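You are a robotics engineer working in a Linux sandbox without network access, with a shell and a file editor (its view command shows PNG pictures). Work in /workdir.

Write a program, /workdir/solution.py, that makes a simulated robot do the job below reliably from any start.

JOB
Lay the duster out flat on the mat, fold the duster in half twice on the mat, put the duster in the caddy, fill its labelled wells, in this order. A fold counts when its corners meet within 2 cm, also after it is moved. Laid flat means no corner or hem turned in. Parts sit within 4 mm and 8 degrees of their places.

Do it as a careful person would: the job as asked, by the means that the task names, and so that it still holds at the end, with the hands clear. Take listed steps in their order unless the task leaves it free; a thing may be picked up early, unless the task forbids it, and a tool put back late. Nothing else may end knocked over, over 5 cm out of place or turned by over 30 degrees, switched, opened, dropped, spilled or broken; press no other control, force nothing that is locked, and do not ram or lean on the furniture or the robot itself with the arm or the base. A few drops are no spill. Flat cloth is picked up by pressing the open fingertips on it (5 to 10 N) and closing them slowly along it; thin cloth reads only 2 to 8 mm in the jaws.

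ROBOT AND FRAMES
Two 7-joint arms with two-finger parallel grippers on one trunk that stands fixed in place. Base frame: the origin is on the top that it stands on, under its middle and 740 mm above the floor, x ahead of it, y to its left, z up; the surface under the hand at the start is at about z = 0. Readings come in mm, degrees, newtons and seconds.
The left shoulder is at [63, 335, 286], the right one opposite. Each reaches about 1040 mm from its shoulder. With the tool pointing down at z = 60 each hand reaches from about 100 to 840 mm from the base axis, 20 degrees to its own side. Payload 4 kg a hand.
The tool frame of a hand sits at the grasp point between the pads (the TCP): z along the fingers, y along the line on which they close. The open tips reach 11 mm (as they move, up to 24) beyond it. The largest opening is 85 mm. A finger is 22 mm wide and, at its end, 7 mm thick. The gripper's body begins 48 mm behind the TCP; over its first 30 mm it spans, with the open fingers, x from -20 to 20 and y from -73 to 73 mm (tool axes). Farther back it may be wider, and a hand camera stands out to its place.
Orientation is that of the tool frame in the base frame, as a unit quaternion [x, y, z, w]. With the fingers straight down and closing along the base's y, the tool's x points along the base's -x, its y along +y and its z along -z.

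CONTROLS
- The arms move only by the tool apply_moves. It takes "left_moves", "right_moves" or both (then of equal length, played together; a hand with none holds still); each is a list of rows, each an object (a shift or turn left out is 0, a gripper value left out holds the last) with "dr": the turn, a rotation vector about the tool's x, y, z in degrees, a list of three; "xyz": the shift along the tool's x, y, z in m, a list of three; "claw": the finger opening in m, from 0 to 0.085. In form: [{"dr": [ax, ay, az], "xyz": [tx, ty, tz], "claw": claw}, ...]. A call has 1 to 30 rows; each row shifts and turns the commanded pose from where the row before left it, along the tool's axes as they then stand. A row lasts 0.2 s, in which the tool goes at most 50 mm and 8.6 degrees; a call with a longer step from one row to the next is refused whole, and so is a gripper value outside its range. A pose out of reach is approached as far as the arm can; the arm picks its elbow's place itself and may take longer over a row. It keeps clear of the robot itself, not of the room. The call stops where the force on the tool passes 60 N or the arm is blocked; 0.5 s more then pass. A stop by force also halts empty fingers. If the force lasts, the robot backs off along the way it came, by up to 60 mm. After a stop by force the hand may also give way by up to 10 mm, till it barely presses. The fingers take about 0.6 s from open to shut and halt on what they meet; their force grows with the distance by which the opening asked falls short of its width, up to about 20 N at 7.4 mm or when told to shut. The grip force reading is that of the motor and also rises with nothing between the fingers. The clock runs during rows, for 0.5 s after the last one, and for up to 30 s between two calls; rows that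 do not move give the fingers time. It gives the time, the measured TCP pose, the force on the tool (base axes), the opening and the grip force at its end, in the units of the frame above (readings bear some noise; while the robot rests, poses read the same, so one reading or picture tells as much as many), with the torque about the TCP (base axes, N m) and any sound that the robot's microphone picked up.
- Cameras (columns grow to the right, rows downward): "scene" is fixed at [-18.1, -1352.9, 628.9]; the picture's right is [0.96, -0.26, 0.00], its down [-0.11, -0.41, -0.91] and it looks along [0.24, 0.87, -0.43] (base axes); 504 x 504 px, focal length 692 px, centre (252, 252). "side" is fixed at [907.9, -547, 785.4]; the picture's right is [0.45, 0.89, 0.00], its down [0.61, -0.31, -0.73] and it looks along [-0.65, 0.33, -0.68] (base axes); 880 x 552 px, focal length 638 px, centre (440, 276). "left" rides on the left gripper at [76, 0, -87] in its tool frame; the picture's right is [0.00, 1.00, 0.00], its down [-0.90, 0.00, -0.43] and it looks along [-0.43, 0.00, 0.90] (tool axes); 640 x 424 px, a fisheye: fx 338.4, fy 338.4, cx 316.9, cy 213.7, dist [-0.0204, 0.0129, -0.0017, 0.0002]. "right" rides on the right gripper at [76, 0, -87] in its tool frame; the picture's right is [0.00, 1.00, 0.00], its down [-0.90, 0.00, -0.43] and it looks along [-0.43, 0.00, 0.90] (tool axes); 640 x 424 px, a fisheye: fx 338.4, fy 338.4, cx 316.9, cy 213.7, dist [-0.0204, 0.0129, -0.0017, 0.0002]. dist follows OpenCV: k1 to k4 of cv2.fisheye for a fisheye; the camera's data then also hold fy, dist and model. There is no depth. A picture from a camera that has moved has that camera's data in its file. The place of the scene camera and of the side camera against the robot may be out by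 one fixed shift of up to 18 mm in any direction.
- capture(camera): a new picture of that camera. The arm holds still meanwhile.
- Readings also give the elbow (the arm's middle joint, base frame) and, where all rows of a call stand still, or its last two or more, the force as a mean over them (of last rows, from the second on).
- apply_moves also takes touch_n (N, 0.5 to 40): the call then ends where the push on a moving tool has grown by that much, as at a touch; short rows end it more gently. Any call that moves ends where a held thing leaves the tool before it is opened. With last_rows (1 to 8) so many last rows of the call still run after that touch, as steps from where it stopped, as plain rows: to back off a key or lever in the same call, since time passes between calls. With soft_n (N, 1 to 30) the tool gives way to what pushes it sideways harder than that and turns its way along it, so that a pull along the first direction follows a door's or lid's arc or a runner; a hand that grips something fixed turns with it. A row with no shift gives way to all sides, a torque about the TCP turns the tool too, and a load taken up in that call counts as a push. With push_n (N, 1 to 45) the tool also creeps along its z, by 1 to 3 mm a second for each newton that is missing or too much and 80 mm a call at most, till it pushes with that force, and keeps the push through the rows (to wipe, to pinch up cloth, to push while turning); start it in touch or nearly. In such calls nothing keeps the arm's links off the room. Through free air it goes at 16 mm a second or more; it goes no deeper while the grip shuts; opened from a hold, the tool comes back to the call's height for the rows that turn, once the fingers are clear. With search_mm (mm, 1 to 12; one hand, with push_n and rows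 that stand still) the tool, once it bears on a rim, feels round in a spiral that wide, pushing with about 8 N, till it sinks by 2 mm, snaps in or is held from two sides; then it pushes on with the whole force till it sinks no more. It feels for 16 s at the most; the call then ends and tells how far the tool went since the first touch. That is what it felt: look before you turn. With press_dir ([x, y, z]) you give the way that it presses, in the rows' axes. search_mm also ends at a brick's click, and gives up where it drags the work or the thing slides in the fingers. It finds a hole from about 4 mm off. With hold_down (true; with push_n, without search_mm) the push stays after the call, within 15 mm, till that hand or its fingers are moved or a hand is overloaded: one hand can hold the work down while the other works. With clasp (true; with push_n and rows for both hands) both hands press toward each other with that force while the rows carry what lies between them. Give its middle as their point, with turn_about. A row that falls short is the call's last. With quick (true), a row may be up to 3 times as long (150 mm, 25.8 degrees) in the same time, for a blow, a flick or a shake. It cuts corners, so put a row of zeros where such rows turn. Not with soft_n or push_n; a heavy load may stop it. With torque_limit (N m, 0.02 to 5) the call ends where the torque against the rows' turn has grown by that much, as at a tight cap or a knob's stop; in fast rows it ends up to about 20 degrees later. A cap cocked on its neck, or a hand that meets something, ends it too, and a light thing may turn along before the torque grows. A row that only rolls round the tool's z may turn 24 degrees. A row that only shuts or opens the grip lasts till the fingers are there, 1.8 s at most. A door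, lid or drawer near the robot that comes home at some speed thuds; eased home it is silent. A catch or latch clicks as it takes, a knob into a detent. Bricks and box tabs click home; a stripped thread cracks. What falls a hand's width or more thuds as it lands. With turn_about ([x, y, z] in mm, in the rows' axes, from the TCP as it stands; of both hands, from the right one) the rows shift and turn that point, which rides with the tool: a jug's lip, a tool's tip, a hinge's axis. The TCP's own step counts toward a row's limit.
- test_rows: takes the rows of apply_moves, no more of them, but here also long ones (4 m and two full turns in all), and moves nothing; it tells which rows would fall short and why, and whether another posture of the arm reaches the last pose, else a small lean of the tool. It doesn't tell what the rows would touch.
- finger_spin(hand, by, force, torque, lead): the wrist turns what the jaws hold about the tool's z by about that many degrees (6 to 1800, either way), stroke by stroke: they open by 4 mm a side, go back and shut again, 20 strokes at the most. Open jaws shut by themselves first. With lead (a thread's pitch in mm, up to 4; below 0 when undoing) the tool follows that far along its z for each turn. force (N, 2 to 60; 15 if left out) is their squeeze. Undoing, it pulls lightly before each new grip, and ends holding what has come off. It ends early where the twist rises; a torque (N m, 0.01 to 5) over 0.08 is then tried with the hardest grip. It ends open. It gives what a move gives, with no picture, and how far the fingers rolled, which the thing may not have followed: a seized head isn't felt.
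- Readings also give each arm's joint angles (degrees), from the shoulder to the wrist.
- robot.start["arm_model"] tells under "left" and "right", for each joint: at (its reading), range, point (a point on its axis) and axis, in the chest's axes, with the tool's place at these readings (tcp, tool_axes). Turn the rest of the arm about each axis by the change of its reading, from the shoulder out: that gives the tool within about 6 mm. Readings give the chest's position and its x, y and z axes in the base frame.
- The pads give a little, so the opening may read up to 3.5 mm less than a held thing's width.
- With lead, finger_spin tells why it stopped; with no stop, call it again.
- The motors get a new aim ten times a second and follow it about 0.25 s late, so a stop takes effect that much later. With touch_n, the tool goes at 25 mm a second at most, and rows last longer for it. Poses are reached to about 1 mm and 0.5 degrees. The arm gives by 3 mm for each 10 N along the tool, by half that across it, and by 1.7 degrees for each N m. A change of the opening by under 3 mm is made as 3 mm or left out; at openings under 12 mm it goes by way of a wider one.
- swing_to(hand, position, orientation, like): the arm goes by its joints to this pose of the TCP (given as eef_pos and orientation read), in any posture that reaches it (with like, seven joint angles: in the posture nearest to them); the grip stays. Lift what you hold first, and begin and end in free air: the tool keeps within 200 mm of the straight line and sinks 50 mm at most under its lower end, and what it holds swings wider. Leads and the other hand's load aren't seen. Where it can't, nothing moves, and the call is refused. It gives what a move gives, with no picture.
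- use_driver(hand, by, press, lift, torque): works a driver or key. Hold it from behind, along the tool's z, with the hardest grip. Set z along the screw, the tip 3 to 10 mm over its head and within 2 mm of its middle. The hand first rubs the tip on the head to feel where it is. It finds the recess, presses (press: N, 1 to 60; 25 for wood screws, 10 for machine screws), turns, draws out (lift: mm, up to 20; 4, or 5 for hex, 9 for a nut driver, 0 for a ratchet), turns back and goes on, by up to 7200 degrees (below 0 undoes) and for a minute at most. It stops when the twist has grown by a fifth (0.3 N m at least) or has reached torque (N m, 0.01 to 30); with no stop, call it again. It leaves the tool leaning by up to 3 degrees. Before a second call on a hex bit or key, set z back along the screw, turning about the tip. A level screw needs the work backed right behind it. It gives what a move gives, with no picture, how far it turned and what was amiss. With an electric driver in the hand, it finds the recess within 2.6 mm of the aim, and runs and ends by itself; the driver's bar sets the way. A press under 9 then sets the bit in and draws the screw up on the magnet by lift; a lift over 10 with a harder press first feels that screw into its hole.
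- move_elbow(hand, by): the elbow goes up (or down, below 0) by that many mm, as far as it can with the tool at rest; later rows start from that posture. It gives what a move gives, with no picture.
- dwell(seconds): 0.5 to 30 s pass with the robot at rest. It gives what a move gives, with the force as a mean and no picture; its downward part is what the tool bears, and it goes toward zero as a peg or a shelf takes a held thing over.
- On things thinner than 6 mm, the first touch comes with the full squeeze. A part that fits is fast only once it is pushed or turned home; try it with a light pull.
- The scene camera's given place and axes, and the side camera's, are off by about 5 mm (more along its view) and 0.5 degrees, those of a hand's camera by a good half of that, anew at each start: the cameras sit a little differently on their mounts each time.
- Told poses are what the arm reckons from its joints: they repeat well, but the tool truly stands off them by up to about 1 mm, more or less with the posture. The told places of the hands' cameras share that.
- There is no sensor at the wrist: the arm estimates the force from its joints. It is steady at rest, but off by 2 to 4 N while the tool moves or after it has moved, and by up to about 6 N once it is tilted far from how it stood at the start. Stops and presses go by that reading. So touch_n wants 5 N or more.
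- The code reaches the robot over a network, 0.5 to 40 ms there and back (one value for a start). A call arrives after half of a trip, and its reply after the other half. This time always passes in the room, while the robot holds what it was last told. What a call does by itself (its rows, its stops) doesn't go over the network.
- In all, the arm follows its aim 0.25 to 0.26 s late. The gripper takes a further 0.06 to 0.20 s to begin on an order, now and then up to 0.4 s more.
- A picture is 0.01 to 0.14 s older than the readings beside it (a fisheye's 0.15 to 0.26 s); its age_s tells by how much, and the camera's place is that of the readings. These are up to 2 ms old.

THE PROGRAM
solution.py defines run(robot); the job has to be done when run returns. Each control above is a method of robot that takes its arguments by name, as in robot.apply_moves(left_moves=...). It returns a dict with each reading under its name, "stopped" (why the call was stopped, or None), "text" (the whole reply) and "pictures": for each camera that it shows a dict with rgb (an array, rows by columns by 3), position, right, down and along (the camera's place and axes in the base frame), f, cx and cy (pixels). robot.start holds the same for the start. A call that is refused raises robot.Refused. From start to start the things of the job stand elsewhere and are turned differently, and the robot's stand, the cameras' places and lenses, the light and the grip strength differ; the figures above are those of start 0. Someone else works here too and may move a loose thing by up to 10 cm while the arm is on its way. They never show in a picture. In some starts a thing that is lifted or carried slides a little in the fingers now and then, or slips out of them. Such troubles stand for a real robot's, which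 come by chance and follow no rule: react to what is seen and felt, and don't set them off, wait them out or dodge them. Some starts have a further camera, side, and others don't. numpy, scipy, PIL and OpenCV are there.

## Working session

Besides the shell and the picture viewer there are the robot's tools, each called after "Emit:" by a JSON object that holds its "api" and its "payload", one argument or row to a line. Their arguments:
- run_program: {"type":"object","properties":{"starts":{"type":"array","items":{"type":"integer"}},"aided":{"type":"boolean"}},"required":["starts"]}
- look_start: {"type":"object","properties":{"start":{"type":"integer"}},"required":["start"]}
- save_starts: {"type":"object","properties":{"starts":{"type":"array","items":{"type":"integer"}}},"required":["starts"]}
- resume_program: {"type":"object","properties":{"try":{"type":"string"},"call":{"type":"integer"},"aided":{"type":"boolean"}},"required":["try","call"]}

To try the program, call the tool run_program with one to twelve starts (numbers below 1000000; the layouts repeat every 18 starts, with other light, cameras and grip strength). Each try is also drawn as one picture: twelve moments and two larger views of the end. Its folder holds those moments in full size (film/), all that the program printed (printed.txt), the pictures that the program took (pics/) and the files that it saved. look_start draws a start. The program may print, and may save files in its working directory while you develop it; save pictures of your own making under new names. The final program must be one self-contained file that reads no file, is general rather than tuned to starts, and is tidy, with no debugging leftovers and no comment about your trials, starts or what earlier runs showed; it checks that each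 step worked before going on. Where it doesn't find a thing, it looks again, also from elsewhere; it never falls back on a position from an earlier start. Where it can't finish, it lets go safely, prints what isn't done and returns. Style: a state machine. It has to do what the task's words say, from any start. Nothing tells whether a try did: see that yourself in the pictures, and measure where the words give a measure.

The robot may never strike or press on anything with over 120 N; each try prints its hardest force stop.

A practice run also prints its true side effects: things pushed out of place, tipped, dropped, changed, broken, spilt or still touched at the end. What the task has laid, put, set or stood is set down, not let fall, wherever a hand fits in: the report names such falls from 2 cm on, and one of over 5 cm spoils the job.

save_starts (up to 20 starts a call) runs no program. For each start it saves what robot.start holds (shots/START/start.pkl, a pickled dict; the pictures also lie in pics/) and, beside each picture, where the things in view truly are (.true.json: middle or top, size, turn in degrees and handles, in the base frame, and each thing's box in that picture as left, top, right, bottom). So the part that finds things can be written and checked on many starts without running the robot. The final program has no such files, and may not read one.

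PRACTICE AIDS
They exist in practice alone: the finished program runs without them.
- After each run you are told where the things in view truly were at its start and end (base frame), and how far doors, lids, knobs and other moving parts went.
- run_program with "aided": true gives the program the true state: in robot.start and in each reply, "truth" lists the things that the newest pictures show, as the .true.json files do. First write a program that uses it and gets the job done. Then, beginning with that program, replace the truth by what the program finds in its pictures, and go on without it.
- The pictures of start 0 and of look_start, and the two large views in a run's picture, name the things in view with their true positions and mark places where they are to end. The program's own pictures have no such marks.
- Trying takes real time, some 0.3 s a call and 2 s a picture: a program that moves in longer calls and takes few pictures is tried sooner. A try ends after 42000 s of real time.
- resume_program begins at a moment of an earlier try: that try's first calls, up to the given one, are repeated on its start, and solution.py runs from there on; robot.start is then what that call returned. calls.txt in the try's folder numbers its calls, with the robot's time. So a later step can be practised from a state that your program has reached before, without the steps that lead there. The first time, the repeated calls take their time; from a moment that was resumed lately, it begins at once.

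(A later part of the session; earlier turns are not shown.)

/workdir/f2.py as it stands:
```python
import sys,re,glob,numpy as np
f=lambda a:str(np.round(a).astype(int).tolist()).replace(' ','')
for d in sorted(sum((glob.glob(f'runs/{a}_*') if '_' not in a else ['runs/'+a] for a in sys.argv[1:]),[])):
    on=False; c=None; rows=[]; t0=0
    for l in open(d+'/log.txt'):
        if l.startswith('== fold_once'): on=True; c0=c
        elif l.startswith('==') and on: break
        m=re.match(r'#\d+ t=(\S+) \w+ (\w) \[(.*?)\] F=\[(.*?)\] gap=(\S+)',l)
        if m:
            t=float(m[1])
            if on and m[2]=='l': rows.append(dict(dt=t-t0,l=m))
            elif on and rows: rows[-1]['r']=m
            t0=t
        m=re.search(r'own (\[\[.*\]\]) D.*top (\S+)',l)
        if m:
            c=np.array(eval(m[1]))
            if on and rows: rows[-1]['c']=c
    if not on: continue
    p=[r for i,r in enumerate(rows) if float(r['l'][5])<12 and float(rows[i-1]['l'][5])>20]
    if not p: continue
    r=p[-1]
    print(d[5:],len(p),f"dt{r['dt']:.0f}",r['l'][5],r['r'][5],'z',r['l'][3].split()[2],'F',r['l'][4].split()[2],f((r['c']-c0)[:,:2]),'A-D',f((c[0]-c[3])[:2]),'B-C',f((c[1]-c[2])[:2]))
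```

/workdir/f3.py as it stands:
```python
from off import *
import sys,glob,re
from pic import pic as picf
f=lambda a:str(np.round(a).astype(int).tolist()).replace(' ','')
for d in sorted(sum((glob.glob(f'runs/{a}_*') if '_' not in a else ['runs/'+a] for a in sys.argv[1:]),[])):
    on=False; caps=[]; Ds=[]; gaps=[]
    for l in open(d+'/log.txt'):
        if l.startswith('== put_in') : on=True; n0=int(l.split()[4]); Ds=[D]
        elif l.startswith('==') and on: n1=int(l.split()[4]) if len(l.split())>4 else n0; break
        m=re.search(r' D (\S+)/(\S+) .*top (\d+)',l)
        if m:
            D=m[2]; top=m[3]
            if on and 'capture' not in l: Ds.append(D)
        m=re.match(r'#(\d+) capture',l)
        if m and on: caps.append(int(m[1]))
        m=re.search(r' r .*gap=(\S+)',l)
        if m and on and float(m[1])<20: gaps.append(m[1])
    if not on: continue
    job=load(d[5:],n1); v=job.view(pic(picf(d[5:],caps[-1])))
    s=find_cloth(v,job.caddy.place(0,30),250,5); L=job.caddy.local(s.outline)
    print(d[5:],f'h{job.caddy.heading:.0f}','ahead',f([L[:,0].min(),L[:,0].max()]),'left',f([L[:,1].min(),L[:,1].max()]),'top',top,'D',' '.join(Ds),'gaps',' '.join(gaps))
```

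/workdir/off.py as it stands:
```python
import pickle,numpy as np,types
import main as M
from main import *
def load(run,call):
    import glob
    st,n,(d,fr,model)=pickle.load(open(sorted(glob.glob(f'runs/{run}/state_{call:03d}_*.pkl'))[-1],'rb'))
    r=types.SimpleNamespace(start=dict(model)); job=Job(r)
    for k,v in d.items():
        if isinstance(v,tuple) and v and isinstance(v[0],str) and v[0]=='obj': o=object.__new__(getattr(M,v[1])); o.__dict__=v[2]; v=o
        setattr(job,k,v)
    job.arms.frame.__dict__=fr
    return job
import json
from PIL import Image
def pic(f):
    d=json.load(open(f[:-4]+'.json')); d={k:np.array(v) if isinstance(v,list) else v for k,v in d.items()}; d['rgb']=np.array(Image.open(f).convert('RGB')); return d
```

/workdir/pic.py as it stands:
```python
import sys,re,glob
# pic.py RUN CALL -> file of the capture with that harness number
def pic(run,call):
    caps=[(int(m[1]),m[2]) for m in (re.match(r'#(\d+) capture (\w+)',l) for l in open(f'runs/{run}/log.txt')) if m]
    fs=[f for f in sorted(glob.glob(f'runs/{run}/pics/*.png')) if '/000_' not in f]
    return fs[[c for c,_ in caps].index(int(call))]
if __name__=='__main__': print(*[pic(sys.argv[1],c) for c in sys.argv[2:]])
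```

Emit:
{"api": "run_program", "payload": {
  "starts": [75,76,78,79,80,81,82,83,84,85,86,87],
  "aided": true
}}

```text
start 75: the program ran to its end; ended at 571 s after 309 calls; force stops 0; side effects: none; picture: runs/165_start75/film.png
truly, at the start (base frame, mm): duster middle [456.0, -515.0, 17.0], its own corners [[326.0, -582.0, 12.0], [513.0, -657.0, 5.0], [578.0, -510.0, 5.0], [387.0, -387.0, 5.0]], 35% lying open; mat top [110.0, -103.0, 2.0], turned 45.0 degrees; caddy top [454.0, -515.0, 4.0], turned 67.0 degrees; caddy middle [469.0, -479.0, 13.0], turned -23.0 degrees; tool oil dropper middle [194.0, -448.0, 54.0], turned -1.0 degrees; polish tin middle [360.0, -206.0, 24.0], turned 28.0 degrees; grease stick middle [229.0, -393.0, 40.0], turned -55.0 degrees; round brush middle [353.0, -292.0, 53.0], turned -21.0 degrees; deep twenty-four socket middle [585.0, -682.0, 33.0], turned -57.0 degrees; spark plug socket middle [641.0, -623.0, 32.0], turned -66.0 degrees; short thirty-two socket middle [524.0, -744.0, 19.0], turned 151.0 degrees; tall socket extension middle [639.0, -740.0, 63.0], turned -75.0 degrees; deep eighteen socket middle [576.0, -797.0, 33.0], turned 165.0 degrees; deep twenty-seven socket middle [699.0, -679.0, 33.0], turned -60.0 degrees; drive adaptor middle [705.0, -565.0, 20.0], turned -58.0 degrees; short twenty-four socket middle [756.0, -619.0, 19.0], turned 175.0 degrees
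truly, at the end (base frame, mm): duster middle [465.0, -516.0, 10.0], its own corners [[424.0, -397.0, 7.0], [434.0, -400.0, 8.0], [428.0, -403.0, 11.0], [421.0, -404.0, 5.0]], 27% lying open; mat top [110.0, -103.0, 2.0], turned 45.0 degrees; caddy top [456.0, -516.0, 4.0], turned 66.0 degrees; caddy middle [472.0, -480.0, 13.0], turned -24.0 degrees; tool oil dropper middle [441.0, -335.0, 58.0], turned -6.0 degrees; polish tin middle [499.0, -362.0, 27.0], turned 35.0 degrees; grease stick middle [556.0, -385.0, 44.0], turned 14.0 degrees; round brush middle [602.0, -406.0, 57.0], turned -87.0 degrees; spark plug socket middle [641.0, -623.0, 32.0], turned -66.0 degrees; deep twenty-four socket middle [585.0, -682.0, 33.0], turned -57.0 degrees; drive adaptor middle [705.0, -565.0, 20.0], turned -58.0 degrees; short thirty-two socket middle [524.0, -744.0, 19.0], turned 151.0 degrees; tall socket extension middle [639.0, -740.0, 63.0], turned -75.0 degrees; deep twenty-seven socket middle [699.0, -679.0, 33.0], turned -60.0 degrees; deep eighteen socket middle [576.0, -797.0, 33.0], turned 165.0 degrees; short twenty-four socket middle [756.0, -619.0, 19.0], turned 175.0 degrees
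fold_once: the duster was not pinched evenly
fold_once: the duster does not rise evenly
The job is done.

start 76: the program ran to its end; ended at 385 s after 208 calls; force stops 0; side effects: none; picture: runs/165_start76/film.png
truly, at the start (base frame, mm): duster middle [393.0, -526.0, 17.0], its own corners [[247.0, -512.0, 12.0], [364.0, -676.0, 5.0], [498.0, -587.0, 5.0], [402.0, -381.0, 5.0]], 34% lying open; mat top [110.0, -103.0, 2.0], turned 45.0 degrees; caddy top [391.0, -525.0, 4.0], turned 34.0 degrees; caddy middle [423.0, -503.0, 13.0], turned -56.0 degrees; tool oil dropper middle [174.0, -436.0, 54.0], turned -32.0 degrees; polish tin middle [396.0, -254.0, 23.0], turned 71.0 degrees; grease stick middle [266.0, -404.0, 40.0], turned 110.0 degrees; round brush middle [287.0, -322.0, 53.0], turned -50.0 degrees; deep twenty-four socket middle [585.0, -682.0, 33.0], turned -57.0 degrees; short thirty-two socket middle [524.0, -744.0, 19.0], turned 151.0 degrees; spark plug socket middle [641.0, -623.0, 32.0], turned -66.0 degrees; tall socket extension middle [639.0, -740.0, 63.0], turned -75.0 degrees; deep eighteen socket middle [576.0, -797.0, 33.0], turned 165.0 degrees; drive adaptor middle [705.0, -565.0, 20.0], turned -58.0 degrees; deep twenty-seven socket middle [699.0, -679.0, 33.0], turned -60.0 degrees
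truly, at the end (base frame, mm): duster middle [391.0, -521.0, 9.0], its own corners [[421.0, -399.0, 7.0], [420.0, -401.0, 8.0], [418.0, -406.0, 12.0], [412.0, -406.0, 5.0]], 26% lying open; mat top [110.0, -103.0, 2.0], turned 45.0 degrees; caddy top [391.0, -525.0, 4.0], turned 34.0 degrees; caddy middle [423.0, -503.0, 13.0], turned -56.0 degrees; tool oil dropper middle [475.0, -364.0, 58.0], turned -78.0 degrees; polish tin middle [510.0, -417.0, 27.0], turned 45.0 degrees; grease stick middle [545.0, -468.0, 44.0], turned 102.0 degrees; round brush middle [573.0, -510.0, 57.0], turned -82.0 degrees; deep twenty-four socket middle [585.0, -682.0, 33.0], turned -57.0 degrees; short thirty-two socket middle [524.0, -744.0, 19.0], turned 151.0 degrees; spark plug socket middle [641.0, -623.0, 32.0], turned -66.0 degrees; tall socket extension middle [639.0, -740.0, 63.0], turned -75.0 degrees; deep eighteen socket middle [576.0, -797.0, 33.0], turned 165.0 degrees; drive adaptor middle [705.0, -565.0, 20.0], turned -58.0 degrees; deep twenty-seven socket middle [699.0, -679.0, 33.0], turned -60.0 degrees; short twenty-four socket middle [756.0, -619.0, 19.0], turned 175.0 degrees
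The job is done.

start 78: the program ran to its end; ended at 389 s after 211 calls; force stops 0; side effects: none; picture: runs/165_start78/film.png
truly, at the start (base frame, mm): duster middle [397.0, -514.0, 17.0], its own corners [[255.0, -551.0, 12.0], [421.0, -664.0, 5.0], [517.0, -535.0, 5.0], [356.0, -374.0, 5.0]], 35% lying open; mat top [110.0, -103.0, 2.0], turned 45.0 degrees; caddy top [394.0, -513.0, 4.0], turned 54.0 degrees; caddy middle [417.0, -481.0, 13.0], turned -36.0 degrees; tool oil dropper middle [256.0, -383.0, 54.0], turned 10.0 degrees; polish tin middle [415.0, -163.0, 24.0], turned 163.0 degrees; grease stick middle [164.0, -302.0, 42.0], turned 2.0 degrees; round brush middle [323.0, -303.0, 53.0], turned -28.0 degrees; deep twenty-four socket middle [584.0, -682.0, 33.0], turned -57.0 degrees; short thirty-two socket middle [524.0, -744.0, 19.0], turned 151.0 degrees; spark plug socket middle [641.0, -624.0, 32.0], turned -66.0 degrees; tall socket extension middle [638.0, -740.0, 63.0], turned -75.0 degrees; deep eighteen socket middle [576.0, -797.0, 33.0], turned 165.0 degrees; deep twenty-seven socket middle [698.0, -679.0, 33.0], turned -60.0 degrees; drive adaptor middle [705.0, -565.0, 20.0], turned -58.0 degrees; short twenty-four socket middle [756.0, -619.0, 19.0], turned 175.0 degrees
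truly, at the end (base frame, mm): duster middle [401.0, -501.0, 8.0], its own corners [[383.0, -370.0, 7.0], [390.0, -381.0, 9.0], [383.0, -394.0, 12.0], [381.0, -380.0, 5.0]], 27% lying open; mat top [110.0, -103.0, 2.0], turned 45.0 degrees; caddy top [395.0, -513.0, 4.0], turned 54.0 degrees; caddy middle [418.0, -482.0, 13.0], turned -36.0 degrees; tool oil dropper middle [419.0, -334.0, 58.0], turned -9.0 degrees; polish tin middle [471.0, -371.0, 27.0], turned 155.0 degrees; grease stick middle [520.0, -407.0, 44.0], turned 79.0 degrees; round brush middle [561.0, -438.0, 57.0], turned -41.0 degrees; deep twenty-four socket middle [584.0, -682.0, 33.0], turned -57.0 degrees; spark plug socket middle [641.0, -624.0, 32.0], turned -66.0 degrees; short thirty-two socket middle [524.0, -744.0, 19.0], turned 151.0 degrees; tall socket extension middle [638.0, -740.0, 63.0], turned -75.0 degrees; drive adaptor middle [705.0, -565.0, 20.0], turned -58.0 degrees; deep eighteen socket middle [576.0, -797.0, 33.0], turned 165.0 degrees; deep twenty-seven socket middle [698.0, -679.0, 33.0], turned -60.0 degrees; short twenty-four socket middle [756.0, -619.0, 19.0], turned 175.0 degrees
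The job is done.

start 79: the program ran to its end; ended at 385 s after 214 calls; force stops 0; side effects: none; picture: runs/165_start79/film.png
truly, at the start (base frame, mm): duster middle [437.0, -494.0, 17.0], its own corners [[291.0, -505.0, 12.0], [434.0, -647.0, 5.0], [551.0, -537.0, 5.0], [423.0, -349.0, 5.0]], 35% lying open; mat top [110.0, -103.0, 2.0], turned 45.0 degrees; caddy top [435.0, -493.0, 4.0], turned 44.0 degrees; caddy middle [463.0, -466.0, 13.0], turned -46.0 degrees; tool oil dropper middle [218.0, -432.0, 54.0], turned 139.0 degrees; polish tin middle [372.0, -196.0, 24.0], turned -146.0 degrees; grease stick middle [393.0, -261.0, 40.0], turned 37.0 degrees; round brush middle [272.0, -324.0, 53.0], turned -59.0 degrees; deep twenty-four socket middle [584.0, -682.0, 33.0], turned -57.0 degrees; spark plug socket middle [641.0, -624.0, 32.0], turned -66.0 degrees; short thirty-two socket middle [524.0, -744.0, 19.0], turned 151.0 degrees; tall socket extension middle [638.0, -740.0, 63.0], turned -75.0 degrees; drive adaptor middle [705.0, -565.0, 20.0], turned -58.0 degrees; deep eighteen socket middle [576.0, -797.0, 33.0], turned 165.0 degrees; deep twenty-seven socket middle [698.0, -679.0, 33.0], turned -60.0 degrees; short twenty-four socket middle [756.0, -619.0, 19.0], turned 175.0 degrees
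truly, at the end (base frame, mm): duster middle [438.0, -491.0, 9.0], its own corners [[447.0, -363.0, 6.0], [445.0, -367.0, 8.0], [438.0, -374.0, 11.0], [448.0, -373.0, 5.0]], 26% lying open; mat top [110.0, -103.0, 2.0], turned 45.0 degrees; caddy top [434.0, -492.0, 4.0], turned 44.0 degrees; caddy middle [462.0, -465.0, 13.0], turned -46.0 degrees; tool oil dropper middle [489.0, -320.0, 58.0], turned 134.0 degrees; polish tin middle [533.0, -366.0, 27.0], turned -161.0 degrees; grease stick middle [576.0, -410.0, 44.0], turned 13.0 degrees; round brush middle [610.0, -448.0, 57.0], turned -89.0 degrees; deep twenty-four socket middle [584.0, -682.0, 33.0], turned -57.0 degrees; spark plug socket middle [641.0, -624.0, 32.0], turned -66.0 degrees; short thirty-two socket middle [524.0, -744.0, 19.0], turned 151.0 degrees; drive adaptor middle [705.0, -565.0, 20.0], turned -58.0 degrees; tall socket extension middle [638.0, -740.0, 63.0], turned -75.0 degrees; deep twenty-seven socket middle [698.0, -679.0, 33.0], turned -60.0 degrees; deep eighteen socket middle [576.0, -797.0, 33.0], turned 165.0 degrees; short twenty-four socket middle [756.0, -619.0, 19.0], turned 175.0 degrees
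The job is done.

start 80: the program ran to its end; ended at 378 s after 208 calls; force stops 0; side effects: none; picture: runs/165_start80/film.png
truly, at the start (base frame, mm): duster middle [383.0, -504.0, 17.0], its own corners [[239.0, -530.0, 12.0], [396.0, -656.0, 5.0], [501.0, -534.0, 5.0], [354.0, -361.0, 5.0]], 35% lying open; mat top [110.0, -103.0, 2.0], turned 45.0 degrees; caddy top [381.0, -503.0, 4.0], turned 50.0 degrees; caddy middle [406.0, -473.0, 13.0], turned -40.0 degrees; tool oil dropper middle [200.0, -438.0, 54.0], turned -49.0 degrees; polish tin middle [222.0, -360.0, 23.0], turned 78.0 degrees; grease stick middle [164.0, -401.0, 40.0], turned -56.0 degrees; round brush middle [325.0, -264.0, 53.0], turned -43.0 degrees; deep twenty-four socket middle [584.0, -682.0, 33.0], turned -57.0 degrees; spark plug socket middle [641.0, -624.0, 32.0], turned -66.0 degrees; short thirty-two socket middle [524.0, -744.0, 19.0], turned 151.0 degrees; drive adaptor middle [705.0, -565.0, 20.0], turned -58.0 degrees; tall socket extension middle [638.0, -740.0, 63.0], turned -75.0 degrees
truly, at the end (base frame, mm): duster middle [382.0, -500.0, 9.0], its own corners [[383.0, -372.0, 7.0], [381.0, -375.0, 9.0], [378.0, -384.0, 11.0], [377.0, -383.0, 5.0]], 26% lying open; mat top [110.0, -103.0, 2.0], turned 45.0 degrees; caddy top [381.0, -502.0, 4.0], turned 50.0 degrees; caddy middle [406.0, -472.0, 13.0], turned -40.0 degrees; tool oil dropper middle [418.0, -324.0, 58.0], turned -74.0 degrees; polish tin middle [466.0, -365.0, 27.0], turned 137.0 degrees; grease stick middle [512.0, -404.0, 44.0], turned 138.0 degrees; round brush middle [551.0, -438.0, 57.0], turned -68.0 degrees; deep twenty-four socket middle [584.0, -682.0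, 33.0], turned -57.0 degrees; spark plug socket middle [641.0, -624.0, 32.0], turned -66.0 degrees; short thirty-two socket middle [524.0, -744.0, 19.0], turned 151.0 degrees; tall socket extension middle [638.0, -740.0, 63.0], turned -75.0 degrees; drive adaptor middle [705.0, -565.0, 20.0], turned -58.0 degrees; deep eighteen socket middle [576.0, -797.0, 33.0], turned 165.0 degrees; deep twenty-seven socket middle [698.0, -679.0, 33.0], turned -60.0 degrees; short twenty-four socket middle [756.0, -619.0, 19.0], turned 175.0 degrees
The job is done.

start 81: the program ran to its end; ended at 403 s after 210 calls; force stops 0; side effects: none; picture: runs/165_start81/film.png
truly, at the start (base frame, mm): duster middle [409.0, -511.0, 17.0], its own corners [[263.0, -524.0, 12.0], [407.0, -664.0, 5.0], [524.0, -552.0, 5.0], [393.0, -367.0, 5.0]], 35% lying open; mat top [110.0, -103.0, 2.0], turned 45.0 degrees; caddy top [407.0, -510.0, 4.0], turned 45.0 degrees; caddy middle [434.0, -483.0, 13.0], turned -45.0 degrees; tool oil dropper middle [206.0, -420.0, 54.0], turned -105.0 degrees; polish tin middle [362.0, -257.0, 23.0], turned 96.0 degrees; grease stick middle [258.0, -356.0, 40.0], turned -135.0 degrees; round brush middle [316.0, -374.0, 53.0], turned -57.0 degrees; spark plug socket middle [641.0, -623.0, 32.0], turned -66.0 degrees; deep twenty-four socket middle [585.0, -682.0, 33.0], turned -57.0 degrees; drive adaptor middle [705.0, -565.0, 20.0], turned -58.0 degrees; short thirty-two socket middle [524.0, -744.0, 19.0], turned 151.0 degrees; tall socket extension middle [639.0, -740.0, 63.0], turned -75.0 degrees; deep twenty-seven socket middle [699.0, -679.0, 33.0], turned -60.0 degrees; short twenty-four socket middle [756.0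, -619.0, 19.0], turned 175.0 degrees; deep eighteen socket middle [576.0, -797.0, 33.0], turned 165.0 degrees
truly, at the end (base frame, mm): duster middle [415.0, -508.0, 9.0], its own corners [[433.0, -384.0, 7.0], [424.0, -384.0, 7.0], [424.0, -390.0, 10.0], [431.0, -395.0, 5.0]], 26% lying open; mat top [110.0, -103.0, 2.0], turned 45.0 degrees; caddy top [407.0, -511.0, 4.0], turned 44.0 degrees; caddy middle [435.0, -484.0, 13.0], turned -46.0 degrees; tool oil dropper middle [461.0, -338.0, 58.0], turned -109.0 degrees; polish tin middle [505.0, -385.0, 27.0], turned 81.0 degrees; grease stick middle [548.0, -428.0, 44.0], turned -28.0 degrees; round brush middle [583.0, -465.0, 57.0], turned -80.0 degrees; deep twenty-four socket middle [585.0, -682.0, 33.0], turned -57.0 degrees; spark plug socket middle [641.0, -623.0, 32.0], turned -66.0 degrees; short thirty-two socket middle [524.0, -744.0, 19.0], turned 151.0 degrees; tall socket extension middle [639.0, -740.0, 63.0], turned -75.0 degrees; drive adaptor middle [705.0, -565.0, 20.0], turned -58.0 degrees; deep eighteen socket middle [576.0, -797.0, 33.0], turned 165.0 degrees; deep twenty-seven socket middle [699.0, -679.0, 33.0], turned -60.0 degrees; short twenty-four socket middle [756.0, -619.0, 19.0], turned 175.0 degrees
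The job is done.

start 82: the program ran to its end; ended at 385 s after 206 calls; force stops 0; side effects: none; picture: runs/165_start82/film.png
truly, at the start (base frame, mm): duster middle [475.0, -422.0, 17.0], its own corners [[329.0, -411.0, 12.0], [450.0, -572.0, 5.0], [582.0, -480.0, 5.0], [482.0, -276.0, 5.0]], 34% lying open; mat top [110.0, -103.0, 2.0], turned 45.0 degrees; caddy top [473.0, -420.0, 4.0], turned 36.0 degrees; caddy middle [505.0, -398.0, 13.0], turned -54.0 degrees; tool oil dropper middle [239.0, -440.0, 54.0], turned -92.0 degrees; polish tin middle [356.0, -237.0, 23.0], turned -18.0 degrees; grease stick middle [458.0, -188.0, 40.0], turned -69.0 degrees; round brush middle [283.0, -365.0, 53.0], turned -75.0 degrees; deep twenty-four socket middle [584.0, -682.0, 33.0], turned -57.0 degrees; short thirty-two socket middle [524.0, -744.0, 19.0], turned 151.0 degrees; tall socket extension middle [638.0, -740.0, 63.0], turned -75.0 degrees; spark plug socket middle [641.0, -624.0, 32.0], turned -66.0 degrees; deep eighteen socket middle [576.0, -797.0, 33.0], turned 165.0 degrees; deep twenty-seven socket middle [698.0, -679.0, 33.0], turned -60.0 degrees; drive adaptor middle [705.0, -565.0, 20.0], turned -58.0 degrees; short twenty-four socket middle [756.0, -619.0, 19.0], turned 175.0 degrees
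truly, at the end (base frame, mm): duster middle [479.0, -424.0, 9.0], its own corners [[507.0, -301.0, 7.0], [505.0, -305.0, 9.0], [503.0, -306.0, 11.0], [501.0, -308.0, 5.0]], 26% lying open; mat top [110.0, -103.0, 2.0], turned 45.0 degrees; caddy top [473.0, -420.0, 4.0], turned 36.0 degrees; caddy middle [505.0, -397.0, 13.0], turned -54.0 degrees; tool oil dropper middle [553.0, -257.0, 58.0], turned -108.0 degrees; polish tin middle [589.0, -308.0, 27.0], turned -50.0 degrees; grease stick middle [624.0, -359.0, 44.0], turned -96.0 degrees; round brush middle [654.0, -399.0, 57.0], turned -115.0 degrees; spark plug socket middle [641.0, -624.0, 32.0], turned -66.0 degrees; drive adaptor middle [705.0, -565.0, 20.0], turned -58.0 degrees; deep twenty-four socket middle [584.0, -682.0, 33.0], turned -57.0 degrees; deep twenty-seven socket middle [698.0, -679.0, 33.0], turned -60.0 degrees; tall socket extension middle [638.0, -740.0, 63.0], turned -75.0 degrees; short thirty-two socket middle [524.0, -744.0, 19.0], turned 151.0 degrees; short twenty-four socket middle [756.0, -619.0, 19.0], turned 175.0 degrees; deep eighteen socket middle [576.0, -797.0, 33.0], turned 165.0 degrees
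The job is done.

start 83: the program ran to its end; ended at 369 s after 208 calls; force stops 0; side effects: none; picture: runs/165_start83/film.png
truly, at the start (base frame, mm): duster middle [464.0, -454.0, 17.0], its own corners [[320.0, -486.0, 12.0], [483.0, -606.0, 5.0], [583.0, -480.0, 5.0], [428.0, -313.0, 5.0]], 35% lying open; mat top [110.0, -103.0, 2.0], turned 45.0 degrees; caddy top [461.0, -454.0, 4.0], turned 52.0 degrees; caddy middle [485.0, -423.0, 13.0], turned -38.0 degrees; tool oil dropper middle [174.0, -433.0, 54.0], turned -163.0 degrees; polish tin middle [370.0, -238.0, 23.0], turned 126.0 degrees; grease stick middle [277.0, -375.0, 40.0], turned 76.0 degrees; round brush middle [311.0, -289.0, 53.0], turned -53.0 degrees; deep twenty-four socket middle [584.0, -682.0, 33.0], turned -57.0 degrees; spark plug socket middle [641.0, -624.0, 32.0], turned -66.0 degrees; short thirty-two socket middle [524.0, -744.0, 19.0], turned 151.0 degrees; drive adaptor middle [705.0, -565.0, 20.0], turned -58.0 degrees; tall socket extension middle [638.0, -740.0, 63.0], turned -75.0 degrees; deep twenty-seven socket middle [698.0, -679.0, 33.0], turned -60.0 degrees; deep eighteen socket middle [576.0, -797.0, 33.0], turned 165.0 degrees; short twenty-four socket middle [756.0, -619.0, 19.0], turned 175.0 degrees
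truly, at the end (base frame, mm): duster middle [463.0, -444.0, 9.0], its own corners [[451.0, -320.0, 9.0], [450.0, -319.0, 10.0], [445.0, -329.0, 13.0], [451.0, -329.0, 5.0]], 26% lying open; mat top [110.0, -103.0, 2.0], turned 45.0 degrees; caddy top [464.0, -451.0, 4.0], turned 52.0 degrees; caddy middle [488.0, -420.0, 13.0], turned -38.0 degrees; tool oil dropper middle [494.0, -272.0, 58.0], turned -165.0 degrees; polish tin middle [545.0, -312.0, 27.0], turned 101.0 degrees; grease stick middle [592.0, -348.0, 44.0], turned 53.0 degrees; round brush middle [633.0, -381.0, 57.0], turned -70.0 degrees; spark plug socket middle [641.0, -624.0, 32.0], turned -66.0 degrees; deep twenty-four socket middle [584.0, -682.0, 33.0], turned -57.0 degrees; drive adaptor middle [705.0, -565.0, 20.0], turned -58.0 degrees; short thirty-two socket middle [524.0, -744.0, 19.0], turned 151.0 degrees; tall socket extension middle [638.0, -740.0, 63.0], turned -75.0 degrees; deep twenty-seven socket middle [698.0, -679.0, 33.0], turned -60.0 degrees; short twenty-four socket middle [756.0, -619.0, 19.0], turned 175.0 degrees; deep eighteen socket middle [576.0, -797.0, 33.0], turned 165.0 degrees
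The job is done.

start 84: the program ran to its end; ended at 404 s after 226 calls; force stops 0; side effects: none; picture: runs/165_start84/film.png
truly, at the start (base frame, mm): duster middle [470.0, -455.0, 17.0], its own corners [[325.0, -478.0, 12.0], [479.0, -607.0, 5.0], [587.0, -488.0, 5.0], [444.0, -312.0, 5.0]], 35% lying open; mat top [110.0, -103.0, 2.0], turned 45.0 degrees; caddy top [468.0, -454.0, 4.0], turned 49.0 degrees; caddy middle [493.0, -425.0, 13.0], turned -41.0 degrees; tool oil dropper middle [431.0, -216.0, 54.0], turned -153.0 degrees; polish tin middle [358.0, -268.0, 23.0], turned -32.0 degrees; grease stick middle [248.0, -443.0, 40.0], turned -13.0 degrees; round brush middle [284.0, -373.0, 53.0], turned -13.0 degrees; spark plug socket middle [641.0, -623.0, 32.0], turned -66.0 degrees; deep twenty-four socket middle [585.0, -682.0, 33.0], turned -57.0 degrees; drive adaptor middle [705.0, -565.0, 20.0], turned -58.0 degrees; tall socket extension middle [639.0, -740.0, 63.0], turned -75.0 degrees; short thirty-two socket middle [524.0, -744.0, 19.0], turned 151.0 degrees; deep twenty-seven socket middle [699.0, -679.0, 33.0], turned -60.0 degrees; deep eighteen socket middle [576.0, -797.0, 33.0], turned 165.0 degrees; short twenty-four socket middle [756.0, -619.0, 19.0], turned 175.0 degrees
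truly, at the end (base frame, mm): duster middle [469.0, -446.0, 9.0], its own corners [[466.0, -321.0, 7.0], [465.0, -321.0, 8.0], [461.0, -328.0, 11.0], [468.0, -331.0, 5.0]], 27% lying open; mat top [110.0, -103.0, 2.0], turned 45.0 degrees; caddy top [468.0, -454.0, 4.0], turned 48.0 degrees; caddy middle [494.0, -425.0, 13.0], turned -42.0 degrees; tool oil dropper middle [510.0, -278.0, 58.0], turned 175.0 degrees; polish tin middle [558.0, -320.0, 27.0], turned -86.0 degrees; grease stick middle [603.0, -361.0, 44.0], turned -82.0 degrees; round brush middle [641.0, -396.0, 57.0], turned -45.0 degrees; spark plug socket middle [641.0, -623.0, 32.0], turned -66.0 degrees; deep twenty-four socket middle [585.0, -682.0, 33.0], turned -57.0 degrees; drive adaptor middle [705.0, -565.0, 20.0], turned -58.0 degrees; short thirty-two socket middle [524.0, -744.0, 19.0], turned 151.0 degrees; tall socket extension middle [639.0, -740.0, 63.0], turned -75.0 degrees; deep twenty-seven socket middle [699.0, -679.0, 33.0], turned -60.0 degrees; short twenty-four socket middle [756.0, -619.0, 19.0], turned 175.0 degrees; deep eighteen socket middle [576.0, -797.0, 33.0], turned 165.0 degrees
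park: the polish is not in the hand
park: a move was stopped: stopped in row 18 (right hand): the held thing left the tool; the commanded pose is now the measured one
The job is done.

start 85: the program ran to its end; ended at 405 s after 226 calls; force stops 0; side effects: none; picture: runs/165_start85/film.png
truly, at the start (base frame, mm): duster middle [440.0, -480.0, 17.0], its own corners [[293.0, -486.0, 12.0], [431.0, -633.0, 5.0], [552.0, -527.0, 5.0], [430.0, -335.0, 5.0]], 35% lying open; mat top [110.0, -103.0, 2.0], turned 45.0 degrees; caddy top [438.0, -479.0, 4.0], turned 42.0 degrees; caddy middle [467.0, -453.0, 13.0], turned -48.0 degrees; tool oil dropper middle [213.0, -437.0, 54.0], turned 8.0 degrees; polish tin middle [357.0, -204.0, 24.0], turned -16.0 degrees; grease stick middle [252.0, -367.0, 40.0], turned -11.0 degrees; round brush middle [354.0, -317.0, 53.0], turned -47.0 degrees; short thirty-two socket middle [524.0, -744.0, 19.0], turned 151.0 degrees; deep twenty-four socket middle [584.0, -682.0, 33.0], turned -57.0 degrees; tall socket extension middle [638.0, -740.0, 63.0], turned -75.0 degrees; deep eighteen socket middle [576.0, -797.0, 33.0], turned 165.0 degrees; spark plug socket middle [641.0, -624.0, 32.0], turned -66.0 degrees; deep twenty-seven socket middle [698.0, -679.0, 33.0], turned -60.0 degrees; drive adaptor middle [705.0, -565.0, 20.0], turned -58.0 degrees; short twenty-four socket middle [756.0, -619.0, 19.0], turned 175.0 degrees
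truly, at the end (base frame, mm): duster middle [437.0, -474.0, 9.0], its own corners [[440.0, -348.0, 7.0], [436.0, -349.0, 8.0], [431.0, -353.0, 11.0], [438.0, -359.0, 5.0]], 26% lying open; mat top [110.0, -103.0, 2.0], turned 45.0 degrees; caddy top [438.0, -480.0, 4.0], turned 42.0 degrees; caddy middle [467.0, -454.0, 13.0], turned -48.0 degrees; tool oil dropper middle [498.0, -310.0, 58.0], turned 1.0 degrees; polish tin middle [540.0, -357.0, 27.0], turned -37.0 degrees; grease stick middle [581.0, -403.0, 44.0], turned 78.0 degrees; round brush middle [616.0, -442.0, 57.0], turned -97.0 degrees; spark plug socket middle [641.0, -624.0, 32.0], turned -66.0 degrees; deep twenty-four socket middle [584.0, -682.0, 33.0], turned -57.0 degrees; drive adaptor middle [705.0, -565.0, 20.0], turned -58.0 degrees; short thirty-two socket middle [524.0, -744.0, 19.0], turned 151.0 degrees; tall socket extension middle [638.0, -740.0, 63.0], turned -75.0 degrees; deep twenty-seven socket middle [698.0, -679.0, 33.0], turned -60.0 degrees; deep eighteen socket middle [576.0, -797.0, 33.0], turned 165.0 degrees; short twenty-four socket middle [756.0, -619.0, 19.0], turned 175.0 degrees
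The job is done.

start 86: the program ran to its end; ended at 372 s after 206 calls; force stops 0; side effects: none; picture: runs/165_start86/film.png
truly, at the start (base frame, mm): duster middle [434.0, -515.0, 17.0], its own corners [[290.0, -540.0, 12.0], [447.0, -667.0, 5.0], [553.0, -546.0, 5.0], [405.0, -372.0, 5.0]], 35% lying open; mat top [110.0, -103.0, 2.0], turned 45.0 degrees; caddy top [432.0, -514.0, 4.0], turned 50.0 degrees; caddy middle [457.0, -484.0, 13.0], turned -40.0 degrees; tool oil dropper middle [188.0, -400.0, 54.0], turned 135.0 degrees; polish tin middle [336.0, -277.0, 23.0], turned -133.0 degrees; grease stick middle [244.0, -361.0, 40.0], turned 47.0 degrees; round brush middle [297.0, -336.0, 53.0], turned -26.0 degrees; deep twenty-four socket middle [584.0, -682.0, 33.0], turned -57.0 degrees; spark plug socket middle [641.0, -624.0, 32.0], turned -66.0 degrees; short thirty-two socket middle [524.0, -744.0, 19.0], turned 151.0 degrees; tall socket extension middle [638.0, -740.0, 63.0], turned -75.0 degrees; drive adaptor middle [705.0, -565.0, 20.0], turned -58.0 degrees; deep twenty-seven socket middle [698.0, -679.0, 33.0], turned -60.0 degrees; deep eighteen socket middle [576.0, -797.0, 33.0], turned 165.0 degrees; short twenty-four socket middle [756.0, -619.0, 19.0], turned 175.0 degrees
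truly, at the end (base frame, mm): duster middle [434.0, -511.0, 9.0], its own corners [[434.0, -385.0, 7.0], [436.0, -388.0, 9.0], [431.0, -393.0, 11.0], [430.0, -393.0, 5.0]], 26% lying open; mat top [110.0, -103.0, 2.0], turned 45.0 degrees; caddy top [431.0, -512.0, 4.0], turned 49.0 degrees; caddy middle [457.0, -483.0, 13.0], turned -41.0 degrees; tool oil dropper middle [469.0, -336.0, 58.0], turned 75.0 degrees; polish tin middle [517.0, -376.0, 27.0], turned -144.0 degrees; grease stick middle [564.0, -416.0, 44.0], turned 144.0 degrees; round brush middle [603.0, -450.0, 57.0], turned -73.0 degrees; deep twenty-four socket middle [584.0, -682.0, 33.0], turned -57.0 degrees; spark plug socket middle [641.0, -624.0, 32.0], turned -66.0 degrees; short thirty-two socket middle [524.0, -744.0, 19.0], turned 151.0 degrees; drive adaptor middle [705.0, -565.0, 20.0], turned -58.0 degrees; tall socket extension middle [638.0, -740.0, 63.0], turned -75.0 degrees; deep twenty-seven socket middle [698.0, -679.0, 33.0], turned -60.0 degrees; deep eighteen socket middle [576.0, -797.0, 33.0], turned 165.0 degrees; short twenty-four socket middle [756.0, -619.0, 19.0], turned 175.0 degrees
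The job is done.

start 87: the program ran to its end; ended at 496 s after 268 calls; force stops 0; side effects: none; picture: runs/165_start87/film.png
truly, at the start (base frame, mm): duster middle [387.0, -528.0, 17.0], its own corners [[241.0, -531.0, 12.0], [377.0, -680.0, 5.0], [499.0, -575.0, 5.0], [379.0, -382.0, 5.0]], 34% lying open; mat top [110.0, -103.0, 2.0], turned 45.0 degrees; caddy top [385.0, -526.0, 4.0], turned 41.0 degrees; caddy middle [414.0, -501.0, 13.0], turned -49.0 degrees; tool oil dropper middle [220.0, -458.0, 54.0], turned -64.0 degrees; polish tin middle [426.0, -239.0, 23.0], turned 106.0 degrees; grease stick middle [262.0, -380.0, 40.0], turned -72.0 degrees; round brush middle [301.0, -332.0, 53.0], turned -40.0 degrees; deep twenty-four socket middle [584.0, -682.0, 33.0], turned -57.0 degrees; spark plug socket middle [641.0, -624.0, 32.0], turned -66.0 degrees; short thirty-two socket middle [524.0, -744.0, 19.0], turned 151.0 degrees
truly, at the end (base frame, mm): duster middle [387.0, -527.0, 9.0], its own corners [[403.0, -401.0, 7.0], [409.0, -404.0, 8.0], [405.0, -411.0, 12.0], [398.0, -408.0, 5.0]], 27% lying open; mat top [110.0, -103.0, 2.0], turned 45.0 degrees; caddy top [385.0, -526.0, 4.0], turned 41.0 degrees; caddy middle [415.0, -501.0, 13.0], turned -49.0 degrees; tool oil dropper middle [448.0, -357.0, 58.0], turned -86.0 degrees; polish tin middle [489.0, -404.0, 27.0], turned 86.0 degrees; grease stick middle [530.0, -450.0, 44.0], turned -3.0 degrees; round brush middle [563.0, -489.0, 57.0], turned -128.0 degrees; deep twenty-four socket middle [584.0, -682.0, 33.0], turned -57.0 degrees; short thirty-two socket middle [524.0, -744.0, 19.0], turned 151.0 degrees; spark plug socket middle [641.0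, -624.0, 32.0], turned -66.0 degrees; tall socket extension middle [638.0, -740.0, 63.0], turned -75.0 degrees; deep eighteen socket middle [576.0, -797.0, 33.0], turned 165.0 degrees; drive adaptor middle [705.0, -565.0, 20.0], turned -58.0 degrees; deep twenty-seven socket middle [698.0, -679.0, 33.0], turned -60.0 degrees; short twenty-four socket middle [756.0, -619.0, 19.0], turned 175.0 degrees
park: a move was stopped: stopped in row 12 (right hand): the held thing left the tool; the commanded pose is now the measured one
park: a move was stopped: stopped in row 11 (right hand): the held thing left the tool; the commanded pose is now the measured one
The job is done.
```

```bash
cd /workdir && python res.py 165 && python f3.py 165; cat f6.py; python f6.py 165; python f2.py 165
```

```text
165_start75 wells 4 <fold_once#91 the duster was not pinched evenly> <fold_once#124 the duster does not rise evenly> mat A[-13, 59] [[-3,9,1],[1,4,4],[9,1,-2]] 14/15 end [[-5,9,1],[1,7,4],[7,3,-2]] 14/14
165_start76 wells 4 mat A[-13, 59] [[0,-2,2],[1,1,6],[10,5,-1]] 12/13 end [[3,1,1],[7,3,5],[12,-1,-2]] 11/12
165_start78 wells 4 mat A[-16, 72] [[3,2,3],[12,4,6],[11,8,-1]] 13/14 end [[3,13,2],[17,17,5],[8,5,-2]] 24/25
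165_start79 wells 4 mat A[-20, 62] [[7,-5,1],[7,-3,4],[24,25,0]] 34/34 end [[4,2,2],[14,2,5],[6,8,-1]] 14/15
165_start80 wells 4 mat A[-11, 63] [[2,-3,3],[6,1,6],[12,8,0]] 15/15 end [[4,1,2],[12,5,4],[12,4,-2]] 13/14
165_start81 wells 4 mat A[-14, 61] [[9,-8,3],[8,-1,5],[8,7,-2]] 15/16 end [[7,-6,0],[11,-2,3],[9,6,-2]] 13/13
165_start82 wells 4 mat A[-12, 59] [[5,-4,1],[4,-5,2],[9,3,-2]] 10/10 end [[5,1,2],[7,0,4],[9,0,-2]] 9/9
165_start83 wells 4 mat A[-8, 58] [[-3,-2,2],[2,4,4],[6,8,-3]] 13/14 end [[0,-2,1],[11,2,4],[7,6,-4]] 11/12
165_start84 wells 4 <park#26 the polish is not in the hand> <park#42 row 18 (right hand): the held thing left the> mat A[-11, 54] [[-1,-1,1],[3,3,4],[5,12,-2]] 15/15 end [[1,-1,1],[9,1,4],[6,8,-2]] 10/11
165_start85 wells 4 mat A[-15, 57] [[2,-3,1],[4,-3,3],[10,7,-2]] 13/13 end [[3,-3,1],[10,-3,4],[9,6,-2]] 11/11
165_start86 wells 4 mat A[-6, 52] [[2,0,1],[2,-5,3],[7,7,-2]] 12/13 end [[1,3,2],[8,3,4],[9,2,-2]] 9/9
165_start87 wells 4 <park#27 row 12 (right hand): the held thing left the> <park#58 row 11 (right hand): the held thing left the> mat A[-13, 58] [[-3,3,0],[0,6,4],[9,8,-2]] 13/13 end [[-3,6,1],[5,8,5],[8,1,-2]] 12/12
165_start75 h22 ahead [-90,111] left [-94,98] top 43 D 15 15 14 14 15 15 14 14 gaps 5.9 3.6 3.6 3.6
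165_start76 h-11 ahead [-95,96] left [-94,96] top 27 D 13 13 13 13 13 12 12 12 gaps 7.6 4.2 4.2 4.2
165_start78 h9 ahead [-93,99] left [-81,112] top 33 D 14 14 19 21 25 25 25 gaps 12.4 12.0 12.0 12.0
165_start79 h-1 ahead [-88,96] left [-90,99] top 37 D 34 34 34 33 14 14 16 gaps 7.3 5.3 5.3 5.3
165_start80 h5 ahead [-94,99] left [-95,102] top 31 D 15 14 14 13 12 12 14 gaps 7.2 4.2 4.2 4.2
165_start81 h-0 ahead [-92,106] left [-88,105] top 34 D 16 16 15 14 13 13 13 gaps 9.2 3.2 3.2 3.2
165_start82 h-9 ahead [-91,105] left [-93,98] top 28 D 10 10 10 10 10 10 10 9 gaps 7.3 3.1 3.1 3.1
165_start83 h7 ahead [-95,91] left [-94,97] top 34 D 14 15 12 12 11 11 12 gaps 8.8 6.8 7.2 7.2
165_start84 h4 ahead [-95,91] left [-89,99] top 36 D 15 16 15 14 11 11 11 gaps 8.0 5.7 5.7 5.7
165_start85 h-3 ahead [-101,95] left [-101,99] top 33 D 13 12 12 12 11 11 11 gaps 8.5 7.1 6.9 6.9
165_start86 h4 ahead [-94,102] left [-96,100] top 31 D 13 12 11 10 10 10 10 gaps 6.4 3.6 3.6 3.6
165_start87 h-4 ahead [-94,105] left [-97,101] top 29 D 13 13 14 14 12 12 12 gaps 6.4 3.5 3.5 3.5
exec(open('f2.py').read().split("    p=[r")[0]+'''
    p=[r for r in rows if 70<float(r['l'][3].split()[2])<95 and float(r['l'][5])<12 and 'c' in r]
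    if not p: continue
    k=p[-1]['c']; vl=float(p[-1]['l'][3].split()[1]); vr=float(p[-1]['r'][3].split()[1])
    print(d[5:].replace('start',''),'mid',f([(k[0,1]+k[3,1])/2-vl,(k[1,1]+k[2,1])/2-vr]),'wid',f([k[3,1]-k[0,1],k[2,1]-k[1,1]]),'shear',f([k[0,0]-k[3,0],k[1,0]-k[2,0]]),'A-D',f((c[0]-c[3])[:2]),'B-C',f((c[1]-c[2])[:2]))
''')
165_76 mid [-2,2] wid [274,282] shear [-5,-3] A-D [-10,-5] B-C [-10,-8]
165_78 mid [-2,1] wid [272,280] shear [-4,0] A-D [-10,-9] B-C [-7,-12]
165_79 mid [-1,1] wid [272,277] shear [-5,-1] A-D [-22,-27] B-C [-8,-8]
165_80 mid [-4,-1] wid [269,284] shear [-6,-6] A-D [-28,-8] B-C [-7,-9]
165_81 mid [-3,0] wid [269,283] shear [-2,-1] A-D [-7,-10] B-C [-8,-10]
165_82 mid [-3,1] wid [274,278] shear [-4,-2] A-D [-8,-4] B-C [-9,-7]
165_83 mid [-3,0] wid [270,280] shear [-3,-5] A-D [-4,-8] B-C [-8,-8]
165_84 mid [0,1] wid [275,280] shear [0,-2] A-D [-6,-12] B-C [-7,-14]
165_85 mid [-1,0] wid [271,281] shear [-8,-7] A-D [-8,-7] B-C [-7,-9]
165_86 mid [-2,-1] wid [272,280] shear [-4,-3] A-D [-7,-9] B-C [-9,-9]
165_87 mid [-2,1] wid [269,280] shear [-8,-7] A-D [-8,-7] B-C [-8,-8]
165_start75 2 dt9 0.0 2.3 z 28. F 4.7 [[4,8],[8,20],[19,-37],[20,2]] A-D [-16,-348] B-C [-14,-300]
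165_start76 1 dt8 3.0 1.9 z 27.7 F 5.5 [[-3,16],[0,18],[1,-20],[-2,-21]] A-D [-10,-5] B-C [-10,-8]
165_start78 1 dt8 4.4 2.3 z 27.5 F 5.8 [[-4,15],[0,18],[2,-19],[1,-18]] A-D [-10,-9] B-C [-7,-12]
165_start79 1 dt14 2.0 2.0 z 27.8 F 5.1 [[-5,15],[0,16],[2,-18],[1,-20]] A-D [-22,-27] B-C [-8,-8]
165_start80 1 dt4 2.3 1.9 z 27.5 F 5.9 [[-4,17],[0,15],[0,-16],[0,-20]] A-D [-28,-8] B-C [-7,-9]
165_start81 1 dt18 2.0 2.0 z 27.8 F 3.4 [[-3,17],[5,17],[1,-17],[-1,-22]] A-D [-7,-10] B-C [-8,-10]
165_start82 1 dt18 2.5 2.0 z 27.8 F 6.8 [[-4,15],[0,17],[-2,-19],[-1,-23]] A-D [-8,-4] B-C [-9,-7]
165_start83 1 dt4 2.4 2.0 z 27.6 F 5.1 [[-1,17],[1,18],[0,-19],[0,-20]] A-D [-4,-8] B-C [-8,-8]
165_start84 1 dt9 2.1 2.1 z 27.7 F 4.5 [[-5,15],[-1,17],[0,-16],[-2,-18]] A-D [-6,-12] B-C [-7,-14]
165_start85 1 dt13 2.3 2.1 z 27.4 F 5.8 [[-1,16],[2,18],[0,-16],[0,-23]] A-D [-8,-7] B-C [-7,-9]
165_start86 1 dt5 2.5 2.0 z 28.1 F 4.9 [[-2,17],[0,17],[2,-18],[-1,-21]] A-D [-7,-9] B-C [-9,-9]
165_start87 1 dt9 2.4 1.9 z 27.6 F 4.9 [[-2,16],[-1,15],[0,-18],[0,-21]] A-D [-8,-7] B-C [-8,-8]
```

```bash
cd /workdir && grep -n '^==\|^!!' runs/165_start75/log.txt | head -40; cat lh.sh
```

```text
1:== survey after call 0 rt=0 cpu=0
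38:== park after call 12 rt=40 cpu=5
67:== park after call 25 rt=60 cpu=6
101:== park after call 40 rt=81 cpu=7
130:== park after call 53 rt=102 cpu=8
159:== spread after call 66 rt=123 cpu=9
206:== smooth after call 80 rt=273 cpu=10
242:== fold_once after call 91 rt=307 cpu=10
281:!! TROUBLE the duster was not pinched evenly
282:== recover after call 102 rt=372 cpu=10
319:== smooth after call 114 rt=396 cpu=13
353:== fold_once after call 124 rt=430 cpu=14
403:!! TROUBLE the duster does not rise evenly
404:== recover after call 138 rt=528 cpu=14
442:== smooth after call 151 rt=553 cpu=17
476:== fold_once after call 161 rt=591 cpu=17
529:== align after call 177 rt=674 cpu=18
530:== fold_twice after call 177 rt=674 cpu=18
592:== put_in after call 197 rt=778 cpu=18
623:== fill after call 209 rt=834 cpu=18
660:== fill after call 225 rt=852 cpu=19
698:== fill after call 241 rt=870 cpu=20
736:== fill after call 257 rt=887 cpu=21
771:== fill after call 272 rt=902 cpu=23
806:== fill after call 287 rt=917 cpu=24
844:== check after call 303 rt=935 cpu=25
864:== end rt=940
# lh.sh RUN FROM TO : short log with cloth truth
awk -v a=$2 -v b=$3 '/^#[0-9]/{n=substr($1,2)+0} n>=a&&n<=b' runs/$1/log.txt | sed 's/\(left\|right\) joints allow.*//; s/ J=\[[^]]*\]//; s/ F=\[[^]]*\]//; s/, /,/g; s/ t=[0-9.]*//; s/  */ /g' | grep -v '> *$' | grep -v 'lying\|standing\| sw ' | cut -c1-${4:-150}
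```

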